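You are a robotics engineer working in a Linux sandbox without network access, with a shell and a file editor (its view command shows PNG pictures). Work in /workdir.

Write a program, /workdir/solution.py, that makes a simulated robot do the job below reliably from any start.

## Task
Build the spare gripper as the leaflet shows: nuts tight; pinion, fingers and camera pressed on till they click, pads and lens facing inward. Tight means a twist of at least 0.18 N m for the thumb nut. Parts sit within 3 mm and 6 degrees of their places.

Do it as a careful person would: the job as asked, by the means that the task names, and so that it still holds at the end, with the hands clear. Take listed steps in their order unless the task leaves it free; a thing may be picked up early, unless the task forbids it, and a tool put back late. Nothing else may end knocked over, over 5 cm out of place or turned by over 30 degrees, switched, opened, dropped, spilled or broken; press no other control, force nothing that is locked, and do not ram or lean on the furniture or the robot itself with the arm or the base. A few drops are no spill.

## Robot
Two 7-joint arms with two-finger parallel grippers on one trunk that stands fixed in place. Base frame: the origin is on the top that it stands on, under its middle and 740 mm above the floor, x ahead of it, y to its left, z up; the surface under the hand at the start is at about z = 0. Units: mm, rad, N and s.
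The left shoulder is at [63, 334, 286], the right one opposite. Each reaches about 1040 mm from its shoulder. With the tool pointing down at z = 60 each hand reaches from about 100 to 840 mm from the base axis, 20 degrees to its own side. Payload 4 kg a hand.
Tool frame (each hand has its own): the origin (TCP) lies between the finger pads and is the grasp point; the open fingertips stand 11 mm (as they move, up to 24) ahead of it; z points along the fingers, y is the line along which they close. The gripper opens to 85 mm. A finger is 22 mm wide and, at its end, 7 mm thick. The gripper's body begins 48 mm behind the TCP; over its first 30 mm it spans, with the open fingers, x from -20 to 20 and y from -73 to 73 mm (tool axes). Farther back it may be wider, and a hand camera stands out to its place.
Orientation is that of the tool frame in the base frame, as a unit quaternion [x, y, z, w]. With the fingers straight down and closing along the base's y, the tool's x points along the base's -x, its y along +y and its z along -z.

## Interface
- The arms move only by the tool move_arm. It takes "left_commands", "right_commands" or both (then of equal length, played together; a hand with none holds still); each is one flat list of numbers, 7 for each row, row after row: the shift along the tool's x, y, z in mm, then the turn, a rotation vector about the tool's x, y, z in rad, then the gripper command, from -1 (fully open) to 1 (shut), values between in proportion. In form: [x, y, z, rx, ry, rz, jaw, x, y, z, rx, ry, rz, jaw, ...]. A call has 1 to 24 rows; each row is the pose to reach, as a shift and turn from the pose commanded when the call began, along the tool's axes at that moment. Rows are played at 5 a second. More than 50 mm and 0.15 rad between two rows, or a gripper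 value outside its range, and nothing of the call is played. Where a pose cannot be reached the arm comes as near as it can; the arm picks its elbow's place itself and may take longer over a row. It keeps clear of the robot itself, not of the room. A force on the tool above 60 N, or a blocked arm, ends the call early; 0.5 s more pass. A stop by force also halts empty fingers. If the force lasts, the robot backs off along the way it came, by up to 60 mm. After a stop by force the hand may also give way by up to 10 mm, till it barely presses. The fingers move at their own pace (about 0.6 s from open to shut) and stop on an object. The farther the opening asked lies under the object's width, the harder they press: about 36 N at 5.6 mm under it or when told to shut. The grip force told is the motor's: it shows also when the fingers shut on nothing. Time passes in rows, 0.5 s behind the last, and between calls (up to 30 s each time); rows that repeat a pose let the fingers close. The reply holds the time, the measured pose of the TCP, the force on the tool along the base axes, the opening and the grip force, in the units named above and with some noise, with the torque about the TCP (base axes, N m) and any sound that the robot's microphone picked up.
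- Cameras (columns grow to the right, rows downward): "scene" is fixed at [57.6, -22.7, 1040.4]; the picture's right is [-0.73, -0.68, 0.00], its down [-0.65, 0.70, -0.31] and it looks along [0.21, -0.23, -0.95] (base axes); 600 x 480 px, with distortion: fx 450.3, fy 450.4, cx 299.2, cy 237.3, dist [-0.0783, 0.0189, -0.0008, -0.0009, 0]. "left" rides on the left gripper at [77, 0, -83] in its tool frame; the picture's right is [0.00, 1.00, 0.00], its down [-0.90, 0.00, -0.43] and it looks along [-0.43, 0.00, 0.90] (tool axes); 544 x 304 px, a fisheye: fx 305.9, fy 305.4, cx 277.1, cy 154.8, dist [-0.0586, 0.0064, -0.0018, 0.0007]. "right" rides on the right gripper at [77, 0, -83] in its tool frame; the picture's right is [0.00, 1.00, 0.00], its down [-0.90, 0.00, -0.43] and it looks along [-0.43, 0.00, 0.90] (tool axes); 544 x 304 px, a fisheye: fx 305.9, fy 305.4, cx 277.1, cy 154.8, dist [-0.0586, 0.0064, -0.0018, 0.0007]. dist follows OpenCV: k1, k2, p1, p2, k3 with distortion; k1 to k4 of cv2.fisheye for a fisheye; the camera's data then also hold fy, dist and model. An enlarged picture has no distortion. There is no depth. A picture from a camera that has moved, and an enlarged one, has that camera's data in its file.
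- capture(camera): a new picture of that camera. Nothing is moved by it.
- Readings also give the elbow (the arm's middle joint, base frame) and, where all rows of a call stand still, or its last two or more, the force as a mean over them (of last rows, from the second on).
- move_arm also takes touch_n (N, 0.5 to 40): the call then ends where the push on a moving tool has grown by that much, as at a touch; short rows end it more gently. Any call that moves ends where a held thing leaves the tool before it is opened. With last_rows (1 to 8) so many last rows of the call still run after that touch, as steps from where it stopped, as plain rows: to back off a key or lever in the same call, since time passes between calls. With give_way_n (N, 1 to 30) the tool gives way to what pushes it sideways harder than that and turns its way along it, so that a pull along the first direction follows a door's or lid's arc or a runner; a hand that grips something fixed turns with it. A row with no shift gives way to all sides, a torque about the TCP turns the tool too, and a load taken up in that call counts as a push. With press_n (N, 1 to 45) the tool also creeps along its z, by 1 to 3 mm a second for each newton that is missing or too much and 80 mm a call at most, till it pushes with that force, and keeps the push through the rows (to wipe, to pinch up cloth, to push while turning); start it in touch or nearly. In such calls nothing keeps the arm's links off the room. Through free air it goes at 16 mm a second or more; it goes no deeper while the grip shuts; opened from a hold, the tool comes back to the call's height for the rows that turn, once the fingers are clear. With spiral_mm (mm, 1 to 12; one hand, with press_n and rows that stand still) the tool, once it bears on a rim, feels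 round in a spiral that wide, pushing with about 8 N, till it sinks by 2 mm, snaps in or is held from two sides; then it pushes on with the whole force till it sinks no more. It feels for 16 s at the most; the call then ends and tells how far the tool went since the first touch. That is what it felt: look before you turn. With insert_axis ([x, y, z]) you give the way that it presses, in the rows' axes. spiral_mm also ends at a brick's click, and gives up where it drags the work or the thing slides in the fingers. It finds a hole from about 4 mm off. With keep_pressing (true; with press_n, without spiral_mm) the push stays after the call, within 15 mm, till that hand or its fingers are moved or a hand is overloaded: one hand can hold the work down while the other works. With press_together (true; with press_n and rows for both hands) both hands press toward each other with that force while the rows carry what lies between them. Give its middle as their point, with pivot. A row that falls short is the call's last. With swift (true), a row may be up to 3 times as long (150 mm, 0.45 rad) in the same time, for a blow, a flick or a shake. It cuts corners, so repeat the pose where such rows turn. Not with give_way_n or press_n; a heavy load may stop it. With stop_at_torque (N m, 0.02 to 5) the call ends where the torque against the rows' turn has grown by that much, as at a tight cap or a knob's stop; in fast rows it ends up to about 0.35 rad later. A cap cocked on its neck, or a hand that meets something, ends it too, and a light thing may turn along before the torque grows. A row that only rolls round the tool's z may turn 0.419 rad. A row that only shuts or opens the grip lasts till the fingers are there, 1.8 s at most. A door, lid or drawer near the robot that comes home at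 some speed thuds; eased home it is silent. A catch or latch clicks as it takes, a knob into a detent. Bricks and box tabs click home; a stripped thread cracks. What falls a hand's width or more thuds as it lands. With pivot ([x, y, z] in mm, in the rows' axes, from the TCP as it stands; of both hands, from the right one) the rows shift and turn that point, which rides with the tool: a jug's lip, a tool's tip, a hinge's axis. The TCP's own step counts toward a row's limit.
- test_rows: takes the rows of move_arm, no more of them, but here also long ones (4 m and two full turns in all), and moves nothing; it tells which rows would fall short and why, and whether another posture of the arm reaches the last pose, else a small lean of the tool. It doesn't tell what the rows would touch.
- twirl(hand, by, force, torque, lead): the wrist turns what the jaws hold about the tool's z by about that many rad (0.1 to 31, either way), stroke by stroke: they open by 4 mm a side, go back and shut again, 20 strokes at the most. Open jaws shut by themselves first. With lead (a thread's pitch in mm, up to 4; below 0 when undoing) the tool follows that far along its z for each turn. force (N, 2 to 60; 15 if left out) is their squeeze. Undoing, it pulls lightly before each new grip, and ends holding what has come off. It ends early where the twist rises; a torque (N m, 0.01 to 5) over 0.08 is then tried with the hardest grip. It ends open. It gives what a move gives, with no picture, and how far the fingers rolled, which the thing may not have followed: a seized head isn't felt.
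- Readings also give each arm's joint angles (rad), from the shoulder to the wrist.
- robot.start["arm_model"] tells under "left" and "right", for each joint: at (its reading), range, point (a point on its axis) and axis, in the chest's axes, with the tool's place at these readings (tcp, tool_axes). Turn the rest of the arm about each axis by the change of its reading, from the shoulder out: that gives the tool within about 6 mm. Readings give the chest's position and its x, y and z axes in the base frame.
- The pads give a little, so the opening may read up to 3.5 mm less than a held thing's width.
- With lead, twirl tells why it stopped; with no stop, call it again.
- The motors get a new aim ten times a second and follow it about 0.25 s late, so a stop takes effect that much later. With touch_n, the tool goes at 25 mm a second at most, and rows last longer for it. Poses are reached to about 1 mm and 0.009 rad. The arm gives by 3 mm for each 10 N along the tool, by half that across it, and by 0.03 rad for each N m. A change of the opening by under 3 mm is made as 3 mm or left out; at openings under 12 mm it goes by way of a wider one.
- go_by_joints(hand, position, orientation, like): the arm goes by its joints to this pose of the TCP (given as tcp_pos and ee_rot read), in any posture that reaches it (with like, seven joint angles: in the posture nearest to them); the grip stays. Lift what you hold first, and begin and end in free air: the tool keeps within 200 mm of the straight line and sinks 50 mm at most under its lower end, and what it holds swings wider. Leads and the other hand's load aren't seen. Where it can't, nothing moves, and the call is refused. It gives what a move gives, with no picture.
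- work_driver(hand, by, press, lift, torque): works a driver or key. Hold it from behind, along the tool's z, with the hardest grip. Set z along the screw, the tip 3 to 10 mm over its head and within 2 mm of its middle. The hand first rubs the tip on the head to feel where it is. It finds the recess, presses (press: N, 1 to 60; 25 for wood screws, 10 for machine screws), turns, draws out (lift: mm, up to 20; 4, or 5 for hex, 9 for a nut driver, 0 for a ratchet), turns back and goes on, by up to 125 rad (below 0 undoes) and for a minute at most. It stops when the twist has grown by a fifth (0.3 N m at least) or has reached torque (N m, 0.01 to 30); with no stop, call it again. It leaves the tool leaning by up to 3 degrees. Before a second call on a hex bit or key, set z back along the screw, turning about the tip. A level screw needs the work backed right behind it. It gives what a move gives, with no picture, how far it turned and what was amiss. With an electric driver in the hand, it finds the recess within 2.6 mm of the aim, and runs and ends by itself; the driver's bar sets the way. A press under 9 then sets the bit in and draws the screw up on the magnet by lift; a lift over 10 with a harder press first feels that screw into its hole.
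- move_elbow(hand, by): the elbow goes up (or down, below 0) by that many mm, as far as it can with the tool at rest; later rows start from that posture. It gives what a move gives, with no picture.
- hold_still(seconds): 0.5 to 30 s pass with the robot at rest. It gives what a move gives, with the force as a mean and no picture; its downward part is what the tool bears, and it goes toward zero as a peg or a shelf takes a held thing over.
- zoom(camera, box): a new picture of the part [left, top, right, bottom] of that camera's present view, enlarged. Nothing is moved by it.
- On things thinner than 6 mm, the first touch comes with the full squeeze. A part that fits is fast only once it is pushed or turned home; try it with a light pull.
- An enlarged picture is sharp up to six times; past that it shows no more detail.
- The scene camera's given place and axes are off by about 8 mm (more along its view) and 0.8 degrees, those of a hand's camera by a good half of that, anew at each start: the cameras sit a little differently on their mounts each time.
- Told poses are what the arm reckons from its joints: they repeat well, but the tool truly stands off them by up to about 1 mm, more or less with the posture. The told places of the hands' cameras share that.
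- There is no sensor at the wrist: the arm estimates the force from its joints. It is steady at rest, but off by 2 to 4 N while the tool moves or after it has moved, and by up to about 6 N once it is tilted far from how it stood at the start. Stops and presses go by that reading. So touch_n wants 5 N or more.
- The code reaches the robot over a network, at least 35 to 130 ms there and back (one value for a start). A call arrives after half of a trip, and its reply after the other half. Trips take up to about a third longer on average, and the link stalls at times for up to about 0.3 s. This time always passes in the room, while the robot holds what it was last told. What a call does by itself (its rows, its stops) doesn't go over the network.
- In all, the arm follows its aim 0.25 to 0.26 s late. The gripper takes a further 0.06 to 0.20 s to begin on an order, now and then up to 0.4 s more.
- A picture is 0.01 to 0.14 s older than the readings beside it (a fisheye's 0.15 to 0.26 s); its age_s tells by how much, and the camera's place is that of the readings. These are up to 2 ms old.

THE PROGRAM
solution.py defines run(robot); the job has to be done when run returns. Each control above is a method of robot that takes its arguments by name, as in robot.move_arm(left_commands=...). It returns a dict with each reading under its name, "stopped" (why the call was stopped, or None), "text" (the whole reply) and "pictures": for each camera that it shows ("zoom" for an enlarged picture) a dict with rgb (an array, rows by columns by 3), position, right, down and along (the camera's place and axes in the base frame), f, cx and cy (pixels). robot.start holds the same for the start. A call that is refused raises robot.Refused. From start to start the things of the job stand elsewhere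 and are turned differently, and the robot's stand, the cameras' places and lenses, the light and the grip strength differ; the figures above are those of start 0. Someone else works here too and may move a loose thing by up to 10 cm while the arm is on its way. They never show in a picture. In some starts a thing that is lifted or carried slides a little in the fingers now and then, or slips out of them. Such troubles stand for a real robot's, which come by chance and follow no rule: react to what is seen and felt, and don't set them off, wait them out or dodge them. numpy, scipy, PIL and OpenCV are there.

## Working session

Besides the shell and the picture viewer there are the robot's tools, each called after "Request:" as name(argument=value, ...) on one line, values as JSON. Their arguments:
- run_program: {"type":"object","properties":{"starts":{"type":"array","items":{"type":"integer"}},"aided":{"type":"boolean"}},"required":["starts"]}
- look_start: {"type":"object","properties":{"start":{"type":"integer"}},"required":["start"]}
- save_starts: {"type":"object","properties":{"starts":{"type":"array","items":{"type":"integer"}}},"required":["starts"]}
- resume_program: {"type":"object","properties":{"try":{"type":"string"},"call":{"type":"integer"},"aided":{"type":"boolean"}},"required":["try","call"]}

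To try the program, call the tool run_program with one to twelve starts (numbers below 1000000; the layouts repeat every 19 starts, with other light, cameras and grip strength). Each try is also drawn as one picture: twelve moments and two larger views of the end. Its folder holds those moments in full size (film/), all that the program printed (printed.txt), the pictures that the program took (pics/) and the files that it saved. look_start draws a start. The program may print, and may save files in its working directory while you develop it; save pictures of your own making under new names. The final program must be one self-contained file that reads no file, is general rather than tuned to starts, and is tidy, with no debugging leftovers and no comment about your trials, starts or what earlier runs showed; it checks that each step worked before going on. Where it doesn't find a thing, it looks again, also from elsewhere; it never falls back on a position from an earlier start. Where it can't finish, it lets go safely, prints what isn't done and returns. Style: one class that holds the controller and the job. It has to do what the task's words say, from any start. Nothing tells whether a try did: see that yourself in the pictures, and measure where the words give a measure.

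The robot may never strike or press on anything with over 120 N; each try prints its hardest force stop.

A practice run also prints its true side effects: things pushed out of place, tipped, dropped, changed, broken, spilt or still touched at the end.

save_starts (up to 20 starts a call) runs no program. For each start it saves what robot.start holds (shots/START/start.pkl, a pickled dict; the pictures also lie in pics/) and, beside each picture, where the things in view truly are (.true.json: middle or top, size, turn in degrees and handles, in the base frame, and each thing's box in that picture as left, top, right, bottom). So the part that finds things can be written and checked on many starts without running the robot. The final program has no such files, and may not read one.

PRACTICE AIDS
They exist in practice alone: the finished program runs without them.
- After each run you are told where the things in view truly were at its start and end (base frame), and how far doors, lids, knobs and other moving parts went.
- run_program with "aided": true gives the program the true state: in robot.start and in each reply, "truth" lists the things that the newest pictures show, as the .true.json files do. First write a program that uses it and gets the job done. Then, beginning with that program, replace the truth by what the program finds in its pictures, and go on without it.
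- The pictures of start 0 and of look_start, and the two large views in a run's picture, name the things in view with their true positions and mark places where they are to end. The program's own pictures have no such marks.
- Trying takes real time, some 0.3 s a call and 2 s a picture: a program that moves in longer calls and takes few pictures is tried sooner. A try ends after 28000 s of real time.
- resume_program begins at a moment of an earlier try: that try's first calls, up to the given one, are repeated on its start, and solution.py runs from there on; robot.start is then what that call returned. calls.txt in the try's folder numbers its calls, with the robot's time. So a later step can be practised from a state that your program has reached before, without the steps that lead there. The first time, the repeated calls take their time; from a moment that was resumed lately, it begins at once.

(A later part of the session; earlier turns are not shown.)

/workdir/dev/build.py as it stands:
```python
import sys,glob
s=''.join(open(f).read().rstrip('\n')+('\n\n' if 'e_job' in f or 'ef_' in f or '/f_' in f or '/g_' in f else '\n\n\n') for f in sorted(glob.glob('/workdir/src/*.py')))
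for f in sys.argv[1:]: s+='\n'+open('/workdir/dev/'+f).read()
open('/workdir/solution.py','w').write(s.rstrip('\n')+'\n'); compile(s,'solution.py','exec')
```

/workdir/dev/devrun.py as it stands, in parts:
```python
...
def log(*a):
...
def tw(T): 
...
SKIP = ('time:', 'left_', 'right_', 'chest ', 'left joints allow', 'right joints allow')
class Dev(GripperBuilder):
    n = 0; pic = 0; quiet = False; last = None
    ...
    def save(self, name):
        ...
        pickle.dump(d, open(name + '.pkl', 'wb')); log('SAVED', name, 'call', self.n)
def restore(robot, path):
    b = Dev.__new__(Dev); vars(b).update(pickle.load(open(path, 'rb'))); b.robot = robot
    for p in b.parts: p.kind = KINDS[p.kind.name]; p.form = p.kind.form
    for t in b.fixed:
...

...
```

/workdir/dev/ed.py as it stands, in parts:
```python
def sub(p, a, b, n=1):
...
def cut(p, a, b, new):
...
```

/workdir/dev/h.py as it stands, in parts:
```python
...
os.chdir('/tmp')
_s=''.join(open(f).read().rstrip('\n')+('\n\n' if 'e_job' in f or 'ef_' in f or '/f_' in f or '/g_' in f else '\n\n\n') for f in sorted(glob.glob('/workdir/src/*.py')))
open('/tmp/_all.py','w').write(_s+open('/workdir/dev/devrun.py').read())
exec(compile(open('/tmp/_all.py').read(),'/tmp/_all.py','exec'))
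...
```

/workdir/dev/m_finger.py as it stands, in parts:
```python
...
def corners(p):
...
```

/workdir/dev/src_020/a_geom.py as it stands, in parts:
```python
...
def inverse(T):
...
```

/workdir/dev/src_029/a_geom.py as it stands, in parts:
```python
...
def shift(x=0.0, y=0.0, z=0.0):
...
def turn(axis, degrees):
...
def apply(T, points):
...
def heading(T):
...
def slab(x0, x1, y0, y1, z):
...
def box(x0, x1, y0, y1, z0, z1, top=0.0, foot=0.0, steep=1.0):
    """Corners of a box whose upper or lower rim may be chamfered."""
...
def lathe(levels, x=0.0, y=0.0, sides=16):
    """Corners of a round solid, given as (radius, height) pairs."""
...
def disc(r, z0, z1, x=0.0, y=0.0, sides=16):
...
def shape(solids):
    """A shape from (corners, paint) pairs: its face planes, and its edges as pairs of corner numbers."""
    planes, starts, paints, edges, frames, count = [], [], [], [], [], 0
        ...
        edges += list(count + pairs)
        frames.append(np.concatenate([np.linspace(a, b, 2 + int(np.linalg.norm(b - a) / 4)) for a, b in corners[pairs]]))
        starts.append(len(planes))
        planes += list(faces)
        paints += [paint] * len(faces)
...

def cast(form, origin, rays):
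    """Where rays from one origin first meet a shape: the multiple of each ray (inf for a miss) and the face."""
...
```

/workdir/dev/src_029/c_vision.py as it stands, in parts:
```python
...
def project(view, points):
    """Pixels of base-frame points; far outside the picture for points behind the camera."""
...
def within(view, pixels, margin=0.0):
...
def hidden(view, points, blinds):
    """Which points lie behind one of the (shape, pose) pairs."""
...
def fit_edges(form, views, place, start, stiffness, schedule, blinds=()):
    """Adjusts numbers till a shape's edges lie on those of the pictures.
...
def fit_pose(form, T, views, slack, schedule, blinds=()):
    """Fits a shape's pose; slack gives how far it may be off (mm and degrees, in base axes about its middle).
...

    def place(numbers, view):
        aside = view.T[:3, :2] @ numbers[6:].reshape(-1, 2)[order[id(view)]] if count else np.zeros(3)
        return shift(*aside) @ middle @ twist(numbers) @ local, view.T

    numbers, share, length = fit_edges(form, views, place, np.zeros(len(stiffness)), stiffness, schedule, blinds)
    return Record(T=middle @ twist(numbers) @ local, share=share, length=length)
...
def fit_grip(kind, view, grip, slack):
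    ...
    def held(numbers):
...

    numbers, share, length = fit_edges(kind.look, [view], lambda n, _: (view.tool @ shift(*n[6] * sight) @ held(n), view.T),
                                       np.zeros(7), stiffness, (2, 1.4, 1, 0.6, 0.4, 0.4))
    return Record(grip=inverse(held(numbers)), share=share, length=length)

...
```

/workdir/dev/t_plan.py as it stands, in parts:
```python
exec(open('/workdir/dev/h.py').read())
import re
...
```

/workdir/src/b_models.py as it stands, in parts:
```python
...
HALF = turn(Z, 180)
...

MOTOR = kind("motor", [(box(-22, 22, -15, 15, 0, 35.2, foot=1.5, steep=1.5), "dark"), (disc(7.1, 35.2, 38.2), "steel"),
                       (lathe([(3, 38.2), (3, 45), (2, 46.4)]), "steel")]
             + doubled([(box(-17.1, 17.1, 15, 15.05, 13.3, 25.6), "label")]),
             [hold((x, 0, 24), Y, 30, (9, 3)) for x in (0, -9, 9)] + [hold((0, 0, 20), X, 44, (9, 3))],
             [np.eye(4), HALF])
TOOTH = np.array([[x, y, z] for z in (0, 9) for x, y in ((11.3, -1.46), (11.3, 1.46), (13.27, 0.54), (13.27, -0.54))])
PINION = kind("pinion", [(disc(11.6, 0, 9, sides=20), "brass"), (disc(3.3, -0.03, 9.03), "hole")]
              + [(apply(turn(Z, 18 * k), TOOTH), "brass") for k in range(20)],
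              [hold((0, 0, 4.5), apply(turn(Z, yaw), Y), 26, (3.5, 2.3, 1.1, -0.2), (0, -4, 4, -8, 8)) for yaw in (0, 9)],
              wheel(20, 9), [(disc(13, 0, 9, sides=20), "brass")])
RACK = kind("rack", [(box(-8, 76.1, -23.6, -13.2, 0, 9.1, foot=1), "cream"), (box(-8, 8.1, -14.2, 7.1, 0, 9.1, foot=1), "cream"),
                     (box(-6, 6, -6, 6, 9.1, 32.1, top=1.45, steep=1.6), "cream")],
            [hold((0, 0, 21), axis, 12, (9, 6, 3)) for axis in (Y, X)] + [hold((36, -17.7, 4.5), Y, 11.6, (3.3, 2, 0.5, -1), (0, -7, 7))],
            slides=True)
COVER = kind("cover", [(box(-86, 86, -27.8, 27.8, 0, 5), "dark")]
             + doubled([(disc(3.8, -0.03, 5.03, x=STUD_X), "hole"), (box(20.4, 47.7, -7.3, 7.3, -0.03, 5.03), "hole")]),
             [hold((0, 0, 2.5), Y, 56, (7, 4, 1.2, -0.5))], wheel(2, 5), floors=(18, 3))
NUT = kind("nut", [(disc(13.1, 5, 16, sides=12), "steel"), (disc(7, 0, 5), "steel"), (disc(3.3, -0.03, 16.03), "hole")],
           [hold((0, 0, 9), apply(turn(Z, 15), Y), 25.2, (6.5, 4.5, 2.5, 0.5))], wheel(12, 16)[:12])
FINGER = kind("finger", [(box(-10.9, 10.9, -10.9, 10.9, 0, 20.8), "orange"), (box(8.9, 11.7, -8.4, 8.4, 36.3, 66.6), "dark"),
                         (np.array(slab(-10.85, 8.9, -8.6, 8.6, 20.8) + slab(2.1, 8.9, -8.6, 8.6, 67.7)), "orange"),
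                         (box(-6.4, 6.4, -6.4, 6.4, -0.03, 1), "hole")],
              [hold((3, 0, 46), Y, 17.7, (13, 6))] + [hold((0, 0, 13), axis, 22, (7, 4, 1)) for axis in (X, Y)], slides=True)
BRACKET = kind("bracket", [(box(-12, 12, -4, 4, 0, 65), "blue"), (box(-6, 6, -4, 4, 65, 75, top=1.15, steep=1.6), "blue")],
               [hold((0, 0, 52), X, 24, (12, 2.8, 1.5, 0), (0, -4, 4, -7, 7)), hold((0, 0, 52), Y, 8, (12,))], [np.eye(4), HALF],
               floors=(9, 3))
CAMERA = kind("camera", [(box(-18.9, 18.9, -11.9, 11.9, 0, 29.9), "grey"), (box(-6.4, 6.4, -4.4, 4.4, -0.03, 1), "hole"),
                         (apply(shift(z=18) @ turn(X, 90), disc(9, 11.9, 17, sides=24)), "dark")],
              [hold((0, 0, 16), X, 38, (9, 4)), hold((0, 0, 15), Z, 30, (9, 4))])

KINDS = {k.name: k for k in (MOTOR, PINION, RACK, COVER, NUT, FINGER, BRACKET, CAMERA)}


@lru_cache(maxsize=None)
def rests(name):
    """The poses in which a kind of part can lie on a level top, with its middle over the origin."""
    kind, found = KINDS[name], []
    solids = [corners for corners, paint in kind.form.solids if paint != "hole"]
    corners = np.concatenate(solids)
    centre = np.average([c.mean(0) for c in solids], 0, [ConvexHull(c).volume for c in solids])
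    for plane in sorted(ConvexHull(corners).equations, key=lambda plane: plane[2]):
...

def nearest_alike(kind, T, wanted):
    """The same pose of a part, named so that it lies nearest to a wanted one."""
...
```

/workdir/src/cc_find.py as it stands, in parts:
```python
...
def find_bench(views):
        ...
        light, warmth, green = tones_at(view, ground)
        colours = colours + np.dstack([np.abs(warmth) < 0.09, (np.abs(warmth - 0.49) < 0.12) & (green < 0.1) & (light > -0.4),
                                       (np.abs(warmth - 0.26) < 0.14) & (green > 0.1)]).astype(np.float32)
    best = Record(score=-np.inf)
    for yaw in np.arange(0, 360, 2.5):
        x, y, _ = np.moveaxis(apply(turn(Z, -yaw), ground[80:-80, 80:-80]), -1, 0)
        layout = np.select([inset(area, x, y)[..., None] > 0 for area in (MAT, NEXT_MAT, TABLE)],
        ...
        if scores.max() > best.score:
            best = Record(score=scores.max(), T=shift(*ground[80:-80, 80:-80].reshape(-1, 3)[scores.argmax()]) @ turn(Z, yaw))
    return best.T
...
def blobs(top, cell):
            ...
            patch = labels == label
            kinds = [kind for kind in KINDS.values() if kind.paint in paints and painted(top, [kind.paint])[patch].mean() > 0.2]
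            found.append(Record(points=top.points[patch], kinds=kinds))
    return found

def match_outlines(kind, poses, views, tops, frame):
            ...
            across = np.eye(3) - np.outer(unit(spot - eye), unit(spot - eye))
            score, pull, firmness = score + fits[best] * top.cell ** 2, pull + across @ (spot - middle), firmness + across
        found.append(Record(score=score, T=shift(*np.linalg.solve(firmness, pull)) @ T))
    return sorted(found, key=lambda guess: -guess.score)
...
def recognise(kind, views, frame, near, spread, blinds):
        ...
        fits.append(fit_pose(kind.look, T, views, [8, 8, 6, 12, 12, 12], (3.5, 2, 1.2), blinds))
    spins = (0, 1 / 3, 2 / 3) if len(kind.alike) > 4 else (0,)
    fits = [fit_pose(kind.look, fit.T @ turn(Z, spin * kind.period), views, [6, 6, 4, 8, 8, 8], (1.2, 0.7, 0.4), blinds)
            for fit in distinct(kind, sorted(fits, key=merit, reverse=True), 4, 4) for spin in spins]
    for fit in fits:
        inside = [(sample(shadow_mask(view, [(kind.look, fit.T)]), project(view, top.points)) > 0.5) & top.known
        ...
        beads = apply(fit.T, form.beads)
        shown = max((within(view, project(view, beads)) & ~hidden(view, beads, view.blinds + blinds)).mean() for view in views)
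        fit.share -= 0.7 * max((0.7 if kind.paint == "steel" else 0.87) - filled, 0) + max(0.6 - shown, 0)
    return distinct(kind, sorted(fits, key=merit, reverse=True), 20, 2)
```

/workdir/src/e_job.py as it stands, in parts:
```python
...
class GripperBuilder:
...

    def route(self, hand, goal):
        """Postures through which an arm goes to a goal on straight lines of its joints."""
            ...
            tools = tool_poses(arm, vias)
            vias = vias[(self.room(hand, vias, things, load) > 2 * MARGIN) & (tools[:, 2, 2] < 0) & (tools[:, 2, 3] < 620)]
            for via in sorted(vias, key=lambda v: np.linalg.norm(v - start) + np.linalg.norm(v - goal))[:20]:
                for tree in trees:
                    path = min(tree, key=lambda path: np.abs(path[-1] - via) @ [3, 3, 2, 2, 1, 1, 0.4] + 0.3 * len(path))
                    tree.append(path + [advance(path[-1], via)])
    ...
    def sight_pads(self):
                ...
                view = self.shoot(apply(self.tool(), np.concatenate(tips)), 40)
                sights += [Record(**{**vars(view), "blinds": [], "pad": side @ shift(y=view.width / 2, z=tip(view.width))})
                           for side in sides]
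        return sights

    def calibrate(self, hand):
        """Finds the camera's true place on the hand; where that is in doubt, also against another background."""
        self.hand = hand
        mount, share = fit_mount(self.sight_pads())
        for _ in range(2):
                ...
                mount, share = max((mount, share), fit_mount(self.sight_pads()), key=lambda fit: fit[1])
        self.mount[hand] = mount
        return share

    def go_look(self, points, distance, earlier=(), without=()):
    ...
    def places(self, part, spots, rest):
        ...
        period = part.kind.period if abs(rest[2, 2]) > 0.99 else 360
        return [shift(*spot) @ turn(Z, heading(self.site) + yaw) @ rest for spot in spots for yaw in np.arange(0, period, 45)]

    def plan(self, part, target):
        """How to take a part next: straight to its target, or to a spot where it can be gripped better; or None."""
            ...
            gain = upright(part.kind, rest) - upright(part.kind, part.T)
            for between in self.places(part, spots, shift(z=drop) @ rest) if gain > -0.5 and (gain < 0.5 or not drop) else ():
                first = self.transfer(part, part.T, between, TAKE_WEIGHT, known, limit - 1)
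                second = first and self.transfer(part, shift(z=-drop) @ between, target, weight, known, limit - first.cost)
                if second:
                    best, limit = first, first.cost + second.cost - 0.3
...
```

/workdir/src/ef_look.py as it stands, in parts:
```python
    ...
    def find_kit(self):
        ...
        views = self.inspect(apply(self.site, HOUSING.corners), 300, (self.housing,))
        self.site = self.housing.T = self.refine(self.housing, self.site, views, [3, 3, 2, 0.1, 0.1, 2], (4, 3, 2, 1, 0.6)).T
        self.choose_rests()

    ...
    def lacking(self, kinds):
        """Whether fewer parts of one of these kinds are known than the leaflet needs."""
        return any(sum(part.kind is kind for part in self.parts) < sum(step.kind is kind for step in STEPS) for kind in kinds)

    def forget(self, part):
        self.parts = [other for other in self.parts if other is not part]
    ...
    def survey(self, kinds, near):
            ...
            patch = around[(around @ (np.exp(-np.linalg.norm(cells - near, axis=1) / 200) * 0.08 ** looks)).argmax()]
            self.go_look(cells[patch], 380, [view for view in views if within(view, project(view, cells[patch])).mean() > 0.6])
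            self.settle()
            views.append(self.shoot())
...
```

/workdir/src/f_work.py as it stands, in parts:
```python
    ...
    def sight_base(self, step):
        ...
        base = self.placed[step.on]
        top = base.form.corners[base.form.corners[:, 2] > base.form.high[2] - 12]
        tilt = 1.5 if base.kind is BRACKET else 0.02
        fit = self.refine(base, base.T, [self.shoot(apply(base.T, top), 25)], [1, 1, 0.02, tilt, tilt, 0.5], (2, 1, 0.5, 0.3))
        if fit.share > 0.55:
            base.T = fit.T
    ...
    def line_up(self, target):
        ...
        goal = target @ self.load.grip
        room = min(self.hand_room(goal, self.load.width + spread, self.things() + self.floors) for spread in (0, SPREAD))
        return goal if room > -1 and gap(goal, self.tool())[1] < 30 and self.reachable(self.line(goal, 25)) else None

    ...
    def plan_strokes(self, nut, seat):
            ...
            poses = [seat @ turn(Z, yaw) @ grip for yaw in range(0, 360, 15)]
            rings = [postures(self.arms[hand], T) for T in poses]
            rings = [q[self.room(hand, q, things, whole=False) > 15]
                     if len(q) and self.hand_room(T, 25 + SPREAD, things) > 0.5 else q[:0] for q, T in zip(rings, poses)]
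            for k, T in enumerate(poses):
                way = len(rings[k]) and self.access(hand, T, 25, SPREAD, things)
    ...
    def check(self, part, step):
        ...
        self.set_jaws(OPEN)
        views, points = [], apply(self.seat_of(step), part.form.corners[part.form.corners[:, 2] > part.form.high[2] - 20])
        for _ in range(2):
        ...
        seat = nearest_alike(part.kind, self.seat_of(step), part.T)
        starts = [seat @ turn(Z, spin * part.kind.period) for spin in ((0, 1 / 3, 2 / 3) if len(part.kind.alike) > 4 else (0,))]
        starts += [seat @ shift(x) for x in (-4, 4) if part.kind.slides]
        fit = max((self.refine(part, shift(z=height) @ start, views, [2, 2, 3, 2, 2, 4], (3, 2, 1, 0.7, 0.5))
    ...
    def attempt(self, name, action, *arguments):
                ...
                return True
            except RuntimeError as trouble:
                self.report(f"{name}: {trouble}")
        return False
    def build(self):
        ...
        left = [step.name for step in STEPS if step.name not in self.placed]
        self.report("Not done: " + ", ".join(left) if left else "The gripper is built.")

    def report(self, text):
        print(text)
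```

```bash
cd /workdir; python - <<'EOF'
import sys; sys.path.insert(0,'dev')
from ed import *
sub('src/a_geom.py','''        frames.append(np.concatenate([np.linspace(a, b, 2 + int(np.linalg.norm(b - a) / 4)) for a, b in corners[pairs]]))
''','''        frames.append(np.concatenate([np.linspace(a, b, 2 + int(np.linalg.norm(b - a) / 4))
                                      for a, b in corners[pairs]]))
''')
sub('src/a_geom.py','''    """A shape from (corners, paint) pairs: its face planes, and its edges as pairs of corner numbers."""''',
'''    """A shape from (corners, paint) pairs: its face planes, its edges as pairs of corners, and beads along them."""''')
cut('src/b_models.py','MOTOR = kind(','KINDS = ','''MOTOR = kind("motor",
             [(box(-22, 22, -15, 15, 0, 35.2, foot=1.5, steep=1.5), "dark"), (disc(7.1, 35.2, 38.2), "steel"),
              (lathe([(3, 38.2), (3, 45), (2, 46.4)]), "steel")]
             + doubled([(box(-17.1, 17.1, 15, 15.05, 13.3, 25.6), "label")]),
             [hold((x, 0, 24), Y, 30, (9, 3)) for x in (0, -9, 9)] + [hold((0, 0, 20), X, 44, (9, 3))],
             alike=[np.eye(4), HALF])
TOOTH = np.array([[x, y, z] for z in (0, 9) for x, y in ((11.3, -1.46), (11.3, 1.46), (13.27, 0.54), (13.27, -0.54))])
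PINION = kind("pinion",
              [(disc(11.6, 0, 9, sides=20), "brass"), (disc(3.3, -0.03, 9.03), "hole")]
              + [(apply(turn(Z, 18 * k), TOOTH), "brass") for k in range(20)],
              [hold((0, 0, 4.5), apply(turn(Z, yaw), Y), 26, (3.5, 2.3, 1.1, -0.2), (0, -4, 4, -8, 8))
               for yaw in (0, 9)],
              alike=wheel(20, 9), body=[(disc(13, 0, 9, sides=20), "brass")])
RACK = kind("rack",
            [(box(-8, 76.1, -23.6, -13.2, 0, 9.1, foot=1), "cream"),
             (box(-8, 8.1, -14.2, 7.1, 0, 9.1, foot=1), "cream"),
             (box(-6, 6, -6, 6, 9.1, 32.1, top=1.45, steep=1.6), "cream")],
            [hold((0, 0, 21), axis, 12, (9, 6, 3)) for axis in (Y, X)]
            + [hold((36, -17.7, 4.5), Y, 11.6, (3.3, 2, 0.5, -1), (0, -7, 7))],
            slides=True)
COVER = kind("cover",
             [(box(-86, 86, -27.8, 27.8, 0, 5), "dark")]
             + doubled([(disc(3.8, -0.03, 5.03, x=STUD_X), "hole"), (box(20.4, 47.7, -7.3, 7.3, -0.03, 5.03), "hole")]),
             [hold((0, 0, 2.5), Y, 56, (7, 4, 1.2, -0.5))],
             alike=wheel(2, 5), floors=(18, 3))
NUT = kind("nut",
           [(disc(13.1, 5, 16, sides=12), "steel"), (disc(7, 0, 5), "steel"), (disc(3.3, -0.03, 16.03), "hole")],
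           [hold((0, 0, 9), apply(turn(Z, 15), Y), 25.2, (6.5, 4.5, 2.5, 0.5))],
           alike=wheel(12, 16)[:12])
FINGER = kind("finger",
              [(box(-10.9, 10.9, -10.9, 10.9, 0, 20.8), "orange"), (box(8.9, 11.7, -8.4, 8.4, 36.3, 66.6), "dark"),
               (np.array(slab(-10.85, 8.9, -8.6, 8.6, 20.8) + slab(2.1, 8.9, -8.6, 8.6, 67.7)), "orange"),
               (box(-6.4, 6.4, -6.4, 6.4, -0.03, 1), "hole")],
              [hold((3, 0, 46), Y, 17.7, (13, 6))] + [hold((0, 0, 13), axis, 22, (7, 4, 1)) for axis in (X, Y)],
              slides=True)
BRACKET = kind("bracket",
               [(box(-12, 12, -4, 4, 0, 65), "blue"), (box(-6, 6, -4, 4, 65, 75, top=1.15, steep=1.6), "blue")],
               [hold((0, 0, 52), X, 24, (12, 2.8, 1.5, 0), (0, -4, 4, -7, 7)), hold((0, 0, 52), Y, 8, (12,))],
               alike=[np.eye(4), HALF], floors=(9, 3))
CAMERA = kind("camera",
              [(box(-18.9, 18.9, -11.9, 11.9, 0, 29.9), "grey"), (box(-6.4, 6.4, -4.4, 4.4, -0.03, 1), "hole"),
               (apply(shift(z=18) @ turn(X, 90), disc(9, 11.9, 17, sides=24)), "dark")],
              [hold((0, 0, 16), X, 38, (9, 4)), hold((0, 0, 15), Z, 30, (9, 4))])

''')
sub('src/c_vision.py','''    numbers, share, length = fit_edges(kind.look, [view], lambda n, _: (view.tool @ shift(*n[6] * sight) @ held(n), view.T),
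                                       np.zeros(7), stiffness, (2, 1.4, 1, 0.6, 0.4, 0.4))
''','''    def place(numbers, view):
        return view.tool @ shift(*numbers[6] * sight) @ held(numbers), view.T

    numbers, share, length = fit_edges(kind.look, [view], place, np.zeros(7), stiffness, (2, 1.4, 1, 0.6, 0.4, 0.4))
''')
sub('src/cc_find.py','''        colours = colours + np.dstack([np.abs(warmth) < 0.09, (np.abs(warmth - 0.49) < 0.12) & (green < 0.1) & (light > -0.4),
''','''        colours = colours + np.dstack([np.abs(warmth) < 0.09,
                                       (np.abs(warmth - 0.49) < 0.12) & (green < 0.1) & (light > -0.4),
''')
sub('src/cc_find.py','''    best = Record(score=-np.inf)
    for yaw in np.arange(0, 360, 2.5):
        x, y, _ = np.moveaxis(apply(turn(Z, -yaw), ground[80:-80, 80:-80]), -1, 0)''','''    best, near = Record(score=-np.inf), ground[80:-80, 80:-80]
    for yaw in np.arange(0, 360, 2.5):
        x, y, _ = np.moveaxis(apply(turn(Z, -yaw), near), -1, 0)''')
sub('src/cc_find.py','shift(*ground[80:-80, 80:-80].reshape(-1, 3)','shift(*near.reshape(-1, 3)')
sub('src/cc_find.py','''            kinds = [kind for kind in KINDS.values() if kind.paint in paints and painted(top, [kind.paint])[patch].mean() > 0.2]
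''','''            kinds = [kind for kind in KINDS.values()
                     if kind.paint in paints and painted(top, [kind.paint])[patch].mean() > 0.2]
''')
sub('src/cc_find.py','''            score, pull, firmness = score + fits[best] * top.cell ** 2, pull + across @ (spot - middle), firmness + across
''','''            score += fits[best] * top.cell ** 2
            pull += across @ (spot - middle)
            firmness += across
''')
sub('src/cc_find.py','''        shown = max((within(view, project(view, beads)) & ~hidden(view, beads, view.blinds + blinds)).mean() for view in views)
''','''        shown = max((within(view, project(view, beads)) & ~hidden(view, beads, view.blinds + blinds)).mean()
                    for view in views)
''')
sub('src/e_job.py','''            vias = vias[(self.room(hand, vias, things, load) > 2 * MARGIN) & (tools[:, 2, 2] < 0) & (tools[:, 2, 3] < 620)]
''','''            vias = vias[(tools[:, 2, 2] < 0) & (tools[:, 2, 3] < 620)]
            vias = vias[self.room(hand, vias, things, load) > 2 * MARGIN] if len(vias) else vias
''')
sub('src/e_job.py','''path = min(tree, key=lambda path: np.abs(path[-1] - via) @ [3, 3, 2, 2, 1, 1, 0.4] + 0.3 * len(path))''','''path = min(tree, key=lambda p: np.abs(p[-1] - via) @ [3, 3, 2, 2, 1, 1, 0.4] + 0.3 * len(p))''')
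sub('src/e_job.py','''                sights += [Record(**{**vars(view), "blinds": [], "pad": side @ shift(y=view.width / 2, z=tip(view.width))})
                           for side in sides]
''','''                place = shift(y=view.width / 2, z=tip(view.width))
                sights += [Record(**{**vars(view), "blinds": [], "pad": side @ place}) for side in sides]
''')
sub('src/e_job.py','''        return [shift(*spot) @ turn(Z, heading(self.site) + yaw) @ rest for spot in spots for yaw in np.arange(0, period, 45)]
''','''        return [shift(*spot) @ turn(Z, heading(self.site) + yaw) @ rest
                for spot in spots for yaw in np.arange(0, period, 45)]
''')
sub('src/e_job.py','''            for between in self.places(part, spots, shift(z=drop) @ rest) if gain > -0.5 and (gain < 0.5 or not drop) else ():
                first = self.transfer(part, part.T, between, TAKE_WEIGHT, known, limit - 1)
                second = first and self.transfer(part, shift(z=-drop) @ between, target, weight, known, limit - first.cost)
''','''            if gain <= -0.5 or gain >= 0.5 and drop:
                continue
            for place in self.places(part, spots, rest):
                first = self.transfer(part, part.T, shift(z=drop) @ place, TAKE_WEIGHT, known, limit - 1)
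                second = first and self.transfer(part, place, target, weight, known, limit - first.cost)
''')
sub('src/e_job.py','''        self.mount[hand] = mount
        return share
''','''        self.mount[hand] = mount
''')
sub('src/ef_look.py','''        self.site = self.housing.T = self.refine(self.housing, self.site, views, [3, 3, 2, 0.1, 0.1, 2], (4, 3, 2, 1, 0.6)).T
''','''        fit = self.refine(self.housing, self.site, views, [3, 3, 2, 0.1, 0.1, 2], (4, 3, 2, 1, 0.6))
        self.site = self.housing.T = fit.T
''')
sub('src/ef_look.py','''        return any(sum(part.kind is kind for part in self.parts) < sum(step.kind is kind for step in STEPS) for kind in kinds)
''','''        return any(sum(part.kind is kind for part in self.parts) < sum(step.kind is kind for step in STEPS)
                   for kind in kinds)
''')
sub('src/ef_look.py','''            self.go_look(cells[patch], 380, [view for view in views if within(view, project(view, cells[patch])).mean() > 0.6])
''','''            earlier = [view for view in views if within(view, project(view, cells[patch])).mean() > 0.6]
            self.go_look(cells[patch], 380, earlier)
''')
sub('src/f_work.py','''        top = base.form.corners[base.form.corners[:, 2] > base.form.high[2] - 12]
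        tilt = 1.5 if base.kind is BRACKET else 0.02
        fit = self.refine(base, base.T, [self.shoot(apply(base.T, top), 25)], [1, 1, 0.02, tilt, tilt, 0.5], (2, 1, 0.5, 0.3))
''','''        view = self.shoot(apply(base.T, crown(base.form, 12)), 25)
        tilt = 1.5 if base.kind is BRACKET else 0.02
        fit = self.refine(base, base.T, [view], [1, 1, 0.02, tilt, tilt, 0.5], (2, 1, 0.5, 0.3))
''')
sub('src/a_geom.py','''def cast(form''','''def crown(form, depth):
    """The corners that lie less than a depth under a shape's top."""
    return form.corners[form.corners[:, 2] > form.high[2] - depth]


def cast(form''')
sub('src/f_work.py','''apply(self.seat_of(step), part.form.corners[part.form.corners[:, 2] > part.form.high[2] - 20])''','''apply(self.seat_of(step), crown(part.form, 20))''')
sub('src/f_work.py','''        room = min(self.hand_room(goal, self.load.width + spread, self.things() + self.floors) for spread in (0, SPREAD))
''','''        things = self.things() + self.floors
        room = min(self.hand_room(goal, self.load.width + spread, things) for spread in (0, SPREAD))
''')
sub('src/f_work.py','''            rings = [postures(self.arms[hand], T) for T in poses]
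            rings = [q[self.room(hand, q, things, whole=False) > 15]
                     if len(q) and self.hand_room(T, 25 + SPREAD, things) > 0.5 else q[:0] for q, T in zip(rings, poses)]
''','''            rings = []
            for T in poses:
                q = postures(self.arms[hand], T)
                free = len(q) and self.hand_room(T, 25 + SPREAD, things) > 0.5
                rings.append(q[self.room(hand, q, things, whole=False) > 15] if free else q[:0])
''')
sub('src/f_work.py','''        starts = [seat @ turn(Z, spin * part.kind.period) for spin in ((0, 1 / 3, 2 / 3) if len(part.kind.alike) > 4 else (0,))]
''','''        starts = [seat @ spin for spin in spins(part.kind)]
''')
sub('src/cc_find.py','''    spins = (0, 1 / 3, 2 / 3) if len(kind.alike) > 4 else (0,)
    fits = [fit_pose(kind.look, fit.T @ turn(Z, spin * kind.period), views, [6, 6, 4, 8, 8, 8], (1.2, 0.7, 0.4), blinds)
            for fit in distinct(kind, sorted(fits, key=merit, reverse=True), 4, 4) for spin in spins]
''','''    fits = [fit_pose(kind.look, fit.T @ spin, views, [6, 6, 4, 8, 8, 8], (1.2, 0.7, 0.4), blinds)
            for fit in distinct(kind, sorted(fits, key=merit, reverse=True), 4, 4) for spin in spins(kind)]
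''')
sub('src/b_models.py','''def nearest_alike(''','''def spins(kind):
    """Turns from which to begin a fit: a wheel's teeth or flats may stand anywhere between two like turns."""
    return [turn(Z, kind.period * k / 3) for k in range(3 if len(kind.alike) > 4 else 1)]


def nearest_alike(''')
sub('src/f_work.py','''            except RuntimeError as trouble:
                self.report(f"{name}: {trouble}")''','''            except (RuntimeError, ValueError) as trouble:
                print(f"{name}: {trouble}")''')
cut('src/f_work.py','        self.report("Not done',None,'''        print("Not done: " + ", ".join(left) if left else "The gripper is built.")


def run(robot):
    GripperBuilder(robot).build()
''')
sub('dev/build.py',"or '/f_' in f or '/g_' in f","")
sub('dev/h.py',"or '/f_' in f or '/g_' in f","")
cut('dev/devrun.py','    def report(self, text):','    def route(','''    def calibrate(self, hand):
        global B; B = self
        super().calibrate(hand); log('calib', tw(inverse(CAMERA_PLACE) @ self.mount[hand]))
''')
sub('dev/devrun.py','class Dev(','''import builtins, sys
B = None
def print(*a, **k):
    if B is None: return builtins.print(*a, **k)
    text = ' '.join(map(str, a)); log('TROUBLE', text); builtins.print('#%d' % B.n, text)
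    if sys.exc_info()[0] not in (None, RuntimeError): log(traceback.format_exc()); builtins.print('NOT A RUNTIME ERROR')
    if ': ' in text: B.save('trouble%d' % B.n)
class Dev(''')
sub('dev/devrun.py','''def restore(robot, path):
    b = Dev.__new__(Dev);''','''def restore(robot, path):
    global B
    b = Dev.__new__(Dev); B = b if robot else None;''')
EOF
python dev/build.py; awk 'length>120 {print FILENAME":"FNR": "$0}' solution.py; wc solution.py; tail -22 solution.py; cat dev/x1.py dev/t_plan.py
```

```text
  1991  12932 105404 solution.py
            try:
                if self.troubled:
                    self.back_off()
                self.troubled = True
                action(*arguments)
                self.troubled = False
                return True
            except (RuntimeError, ValueError) as trouble:
                print(f"{name}: {trouble}")
        return False

    def build(self):
        """Does the whole job, and takes the hands clear."""
        if self.attempt("getting ready", self.get_ready):
            all(self.attempt(step.name, self.do, step) for step in STEPS)
        self.attempt("clearing the hands", self.withdraw)
        left = [step.name for step in STEPS if step.name not in self.placed]
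        print("Not done: " + ", ".join(left) if left else "The gripper is built.")


def run(robot):
    GripperBuilder(robot).build()
def main(robot): Dev(robot).build()
exec(open('/workdir/dev/h.py').read())
import re
by={}
for f in sorted(glob.glob('/workdir/runs/*/getting_ready.pkl')):
    s=int(re.search(r'start(\d+)',f).group(1)); by[s%19]=f.split('/')[-2]
def sim(k, only=None):
    b=get(by[k],'getting_ready'); b.failed=[]; b.shunned=[]; out=[]; tot=time.process_time()
    for st in STEPS:
        loose=b.loose(st.kind)
        if not loose: out.append(st.name+': MISSING'); 
        part=loose[0] if loose else Record(kind=st.kind, form=st.kind.form)
        if loose and (not only or st.kind.name in only):
            txt='%s t%.0f:'%(st.name.replace('first ','1').replace('second ','2')[:5], angle(part.T[:3,2],Z))
            for n in range(5):
                t=time.process_time()
                p=b.plan(part, shift(z=st.thread)@b.seat_of(st))
                if not p: txt+=' NONE(%.0fs)'%(time.process_time()-t); break
                h=gap(p.take.T,p.take.hover)[0]; dt=time.process_time()-t
                txt+=' %.0f/%.0f'%(lean(p.take.T),lean(p.put.T))+' c%.0f'%p.cost+(' g%.1f'%p.grip.cost if p.grip.cost>.9 else '')+(' h%.0f'%h if h>101 else '')+(' slant' if angle(p.take.hover[:3,3]-p.take.over[:3,3],upward(p.take.T))>5 else '')+(' (%.0fs)'%dt if dt>4 else '')
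                if gap(p.target,b.seat_of(st))[0]<15: break
                part.T=p.target; part.regrips+=1; txt+=' ->t%.0f'%angle(part.T[:3,2],Z)
            out.append(txt)
        part.T=b.seat_of(st); b.placed[st.name]=part
        if not loose: b.parts.append(part)
    print(k,'%.0fs'%(time.process_time()-tot),' | '.join(out),flush=True)
if __name__=='__main__':
    only=[a for a in sys.argv[1:] if not a.isdigit()]
    for k in [int(a) for a in sys.argv[1:] if a.isdigit()] or sorted(by): sim(k,only)
```

```bash
cd /workdir; ls runs/029_start91 | grep -v -E "^f[0-9]|pkl" ; tail -3 runs/029_start91/printed.txt | cut -c1-300; tail -2 runs/029_start91/calls.txt | cut -c1-200; df -h /workdir | tail -1; du -sh runs; python dev/build.py devrun.py x1.py; cp -r src dev/src_030
```

```text
calls.txt
film
film.png
log.txt
pics
printed.txt
solution.py
#315 first nut: the jaws did not close on the nut as planned
#839 The gripper is built.
838 1472.8 s go_by_joints
839 1473.5 s go_by_joints
/dev/vda        252G   17G   65G  20% /
15G	runs
```

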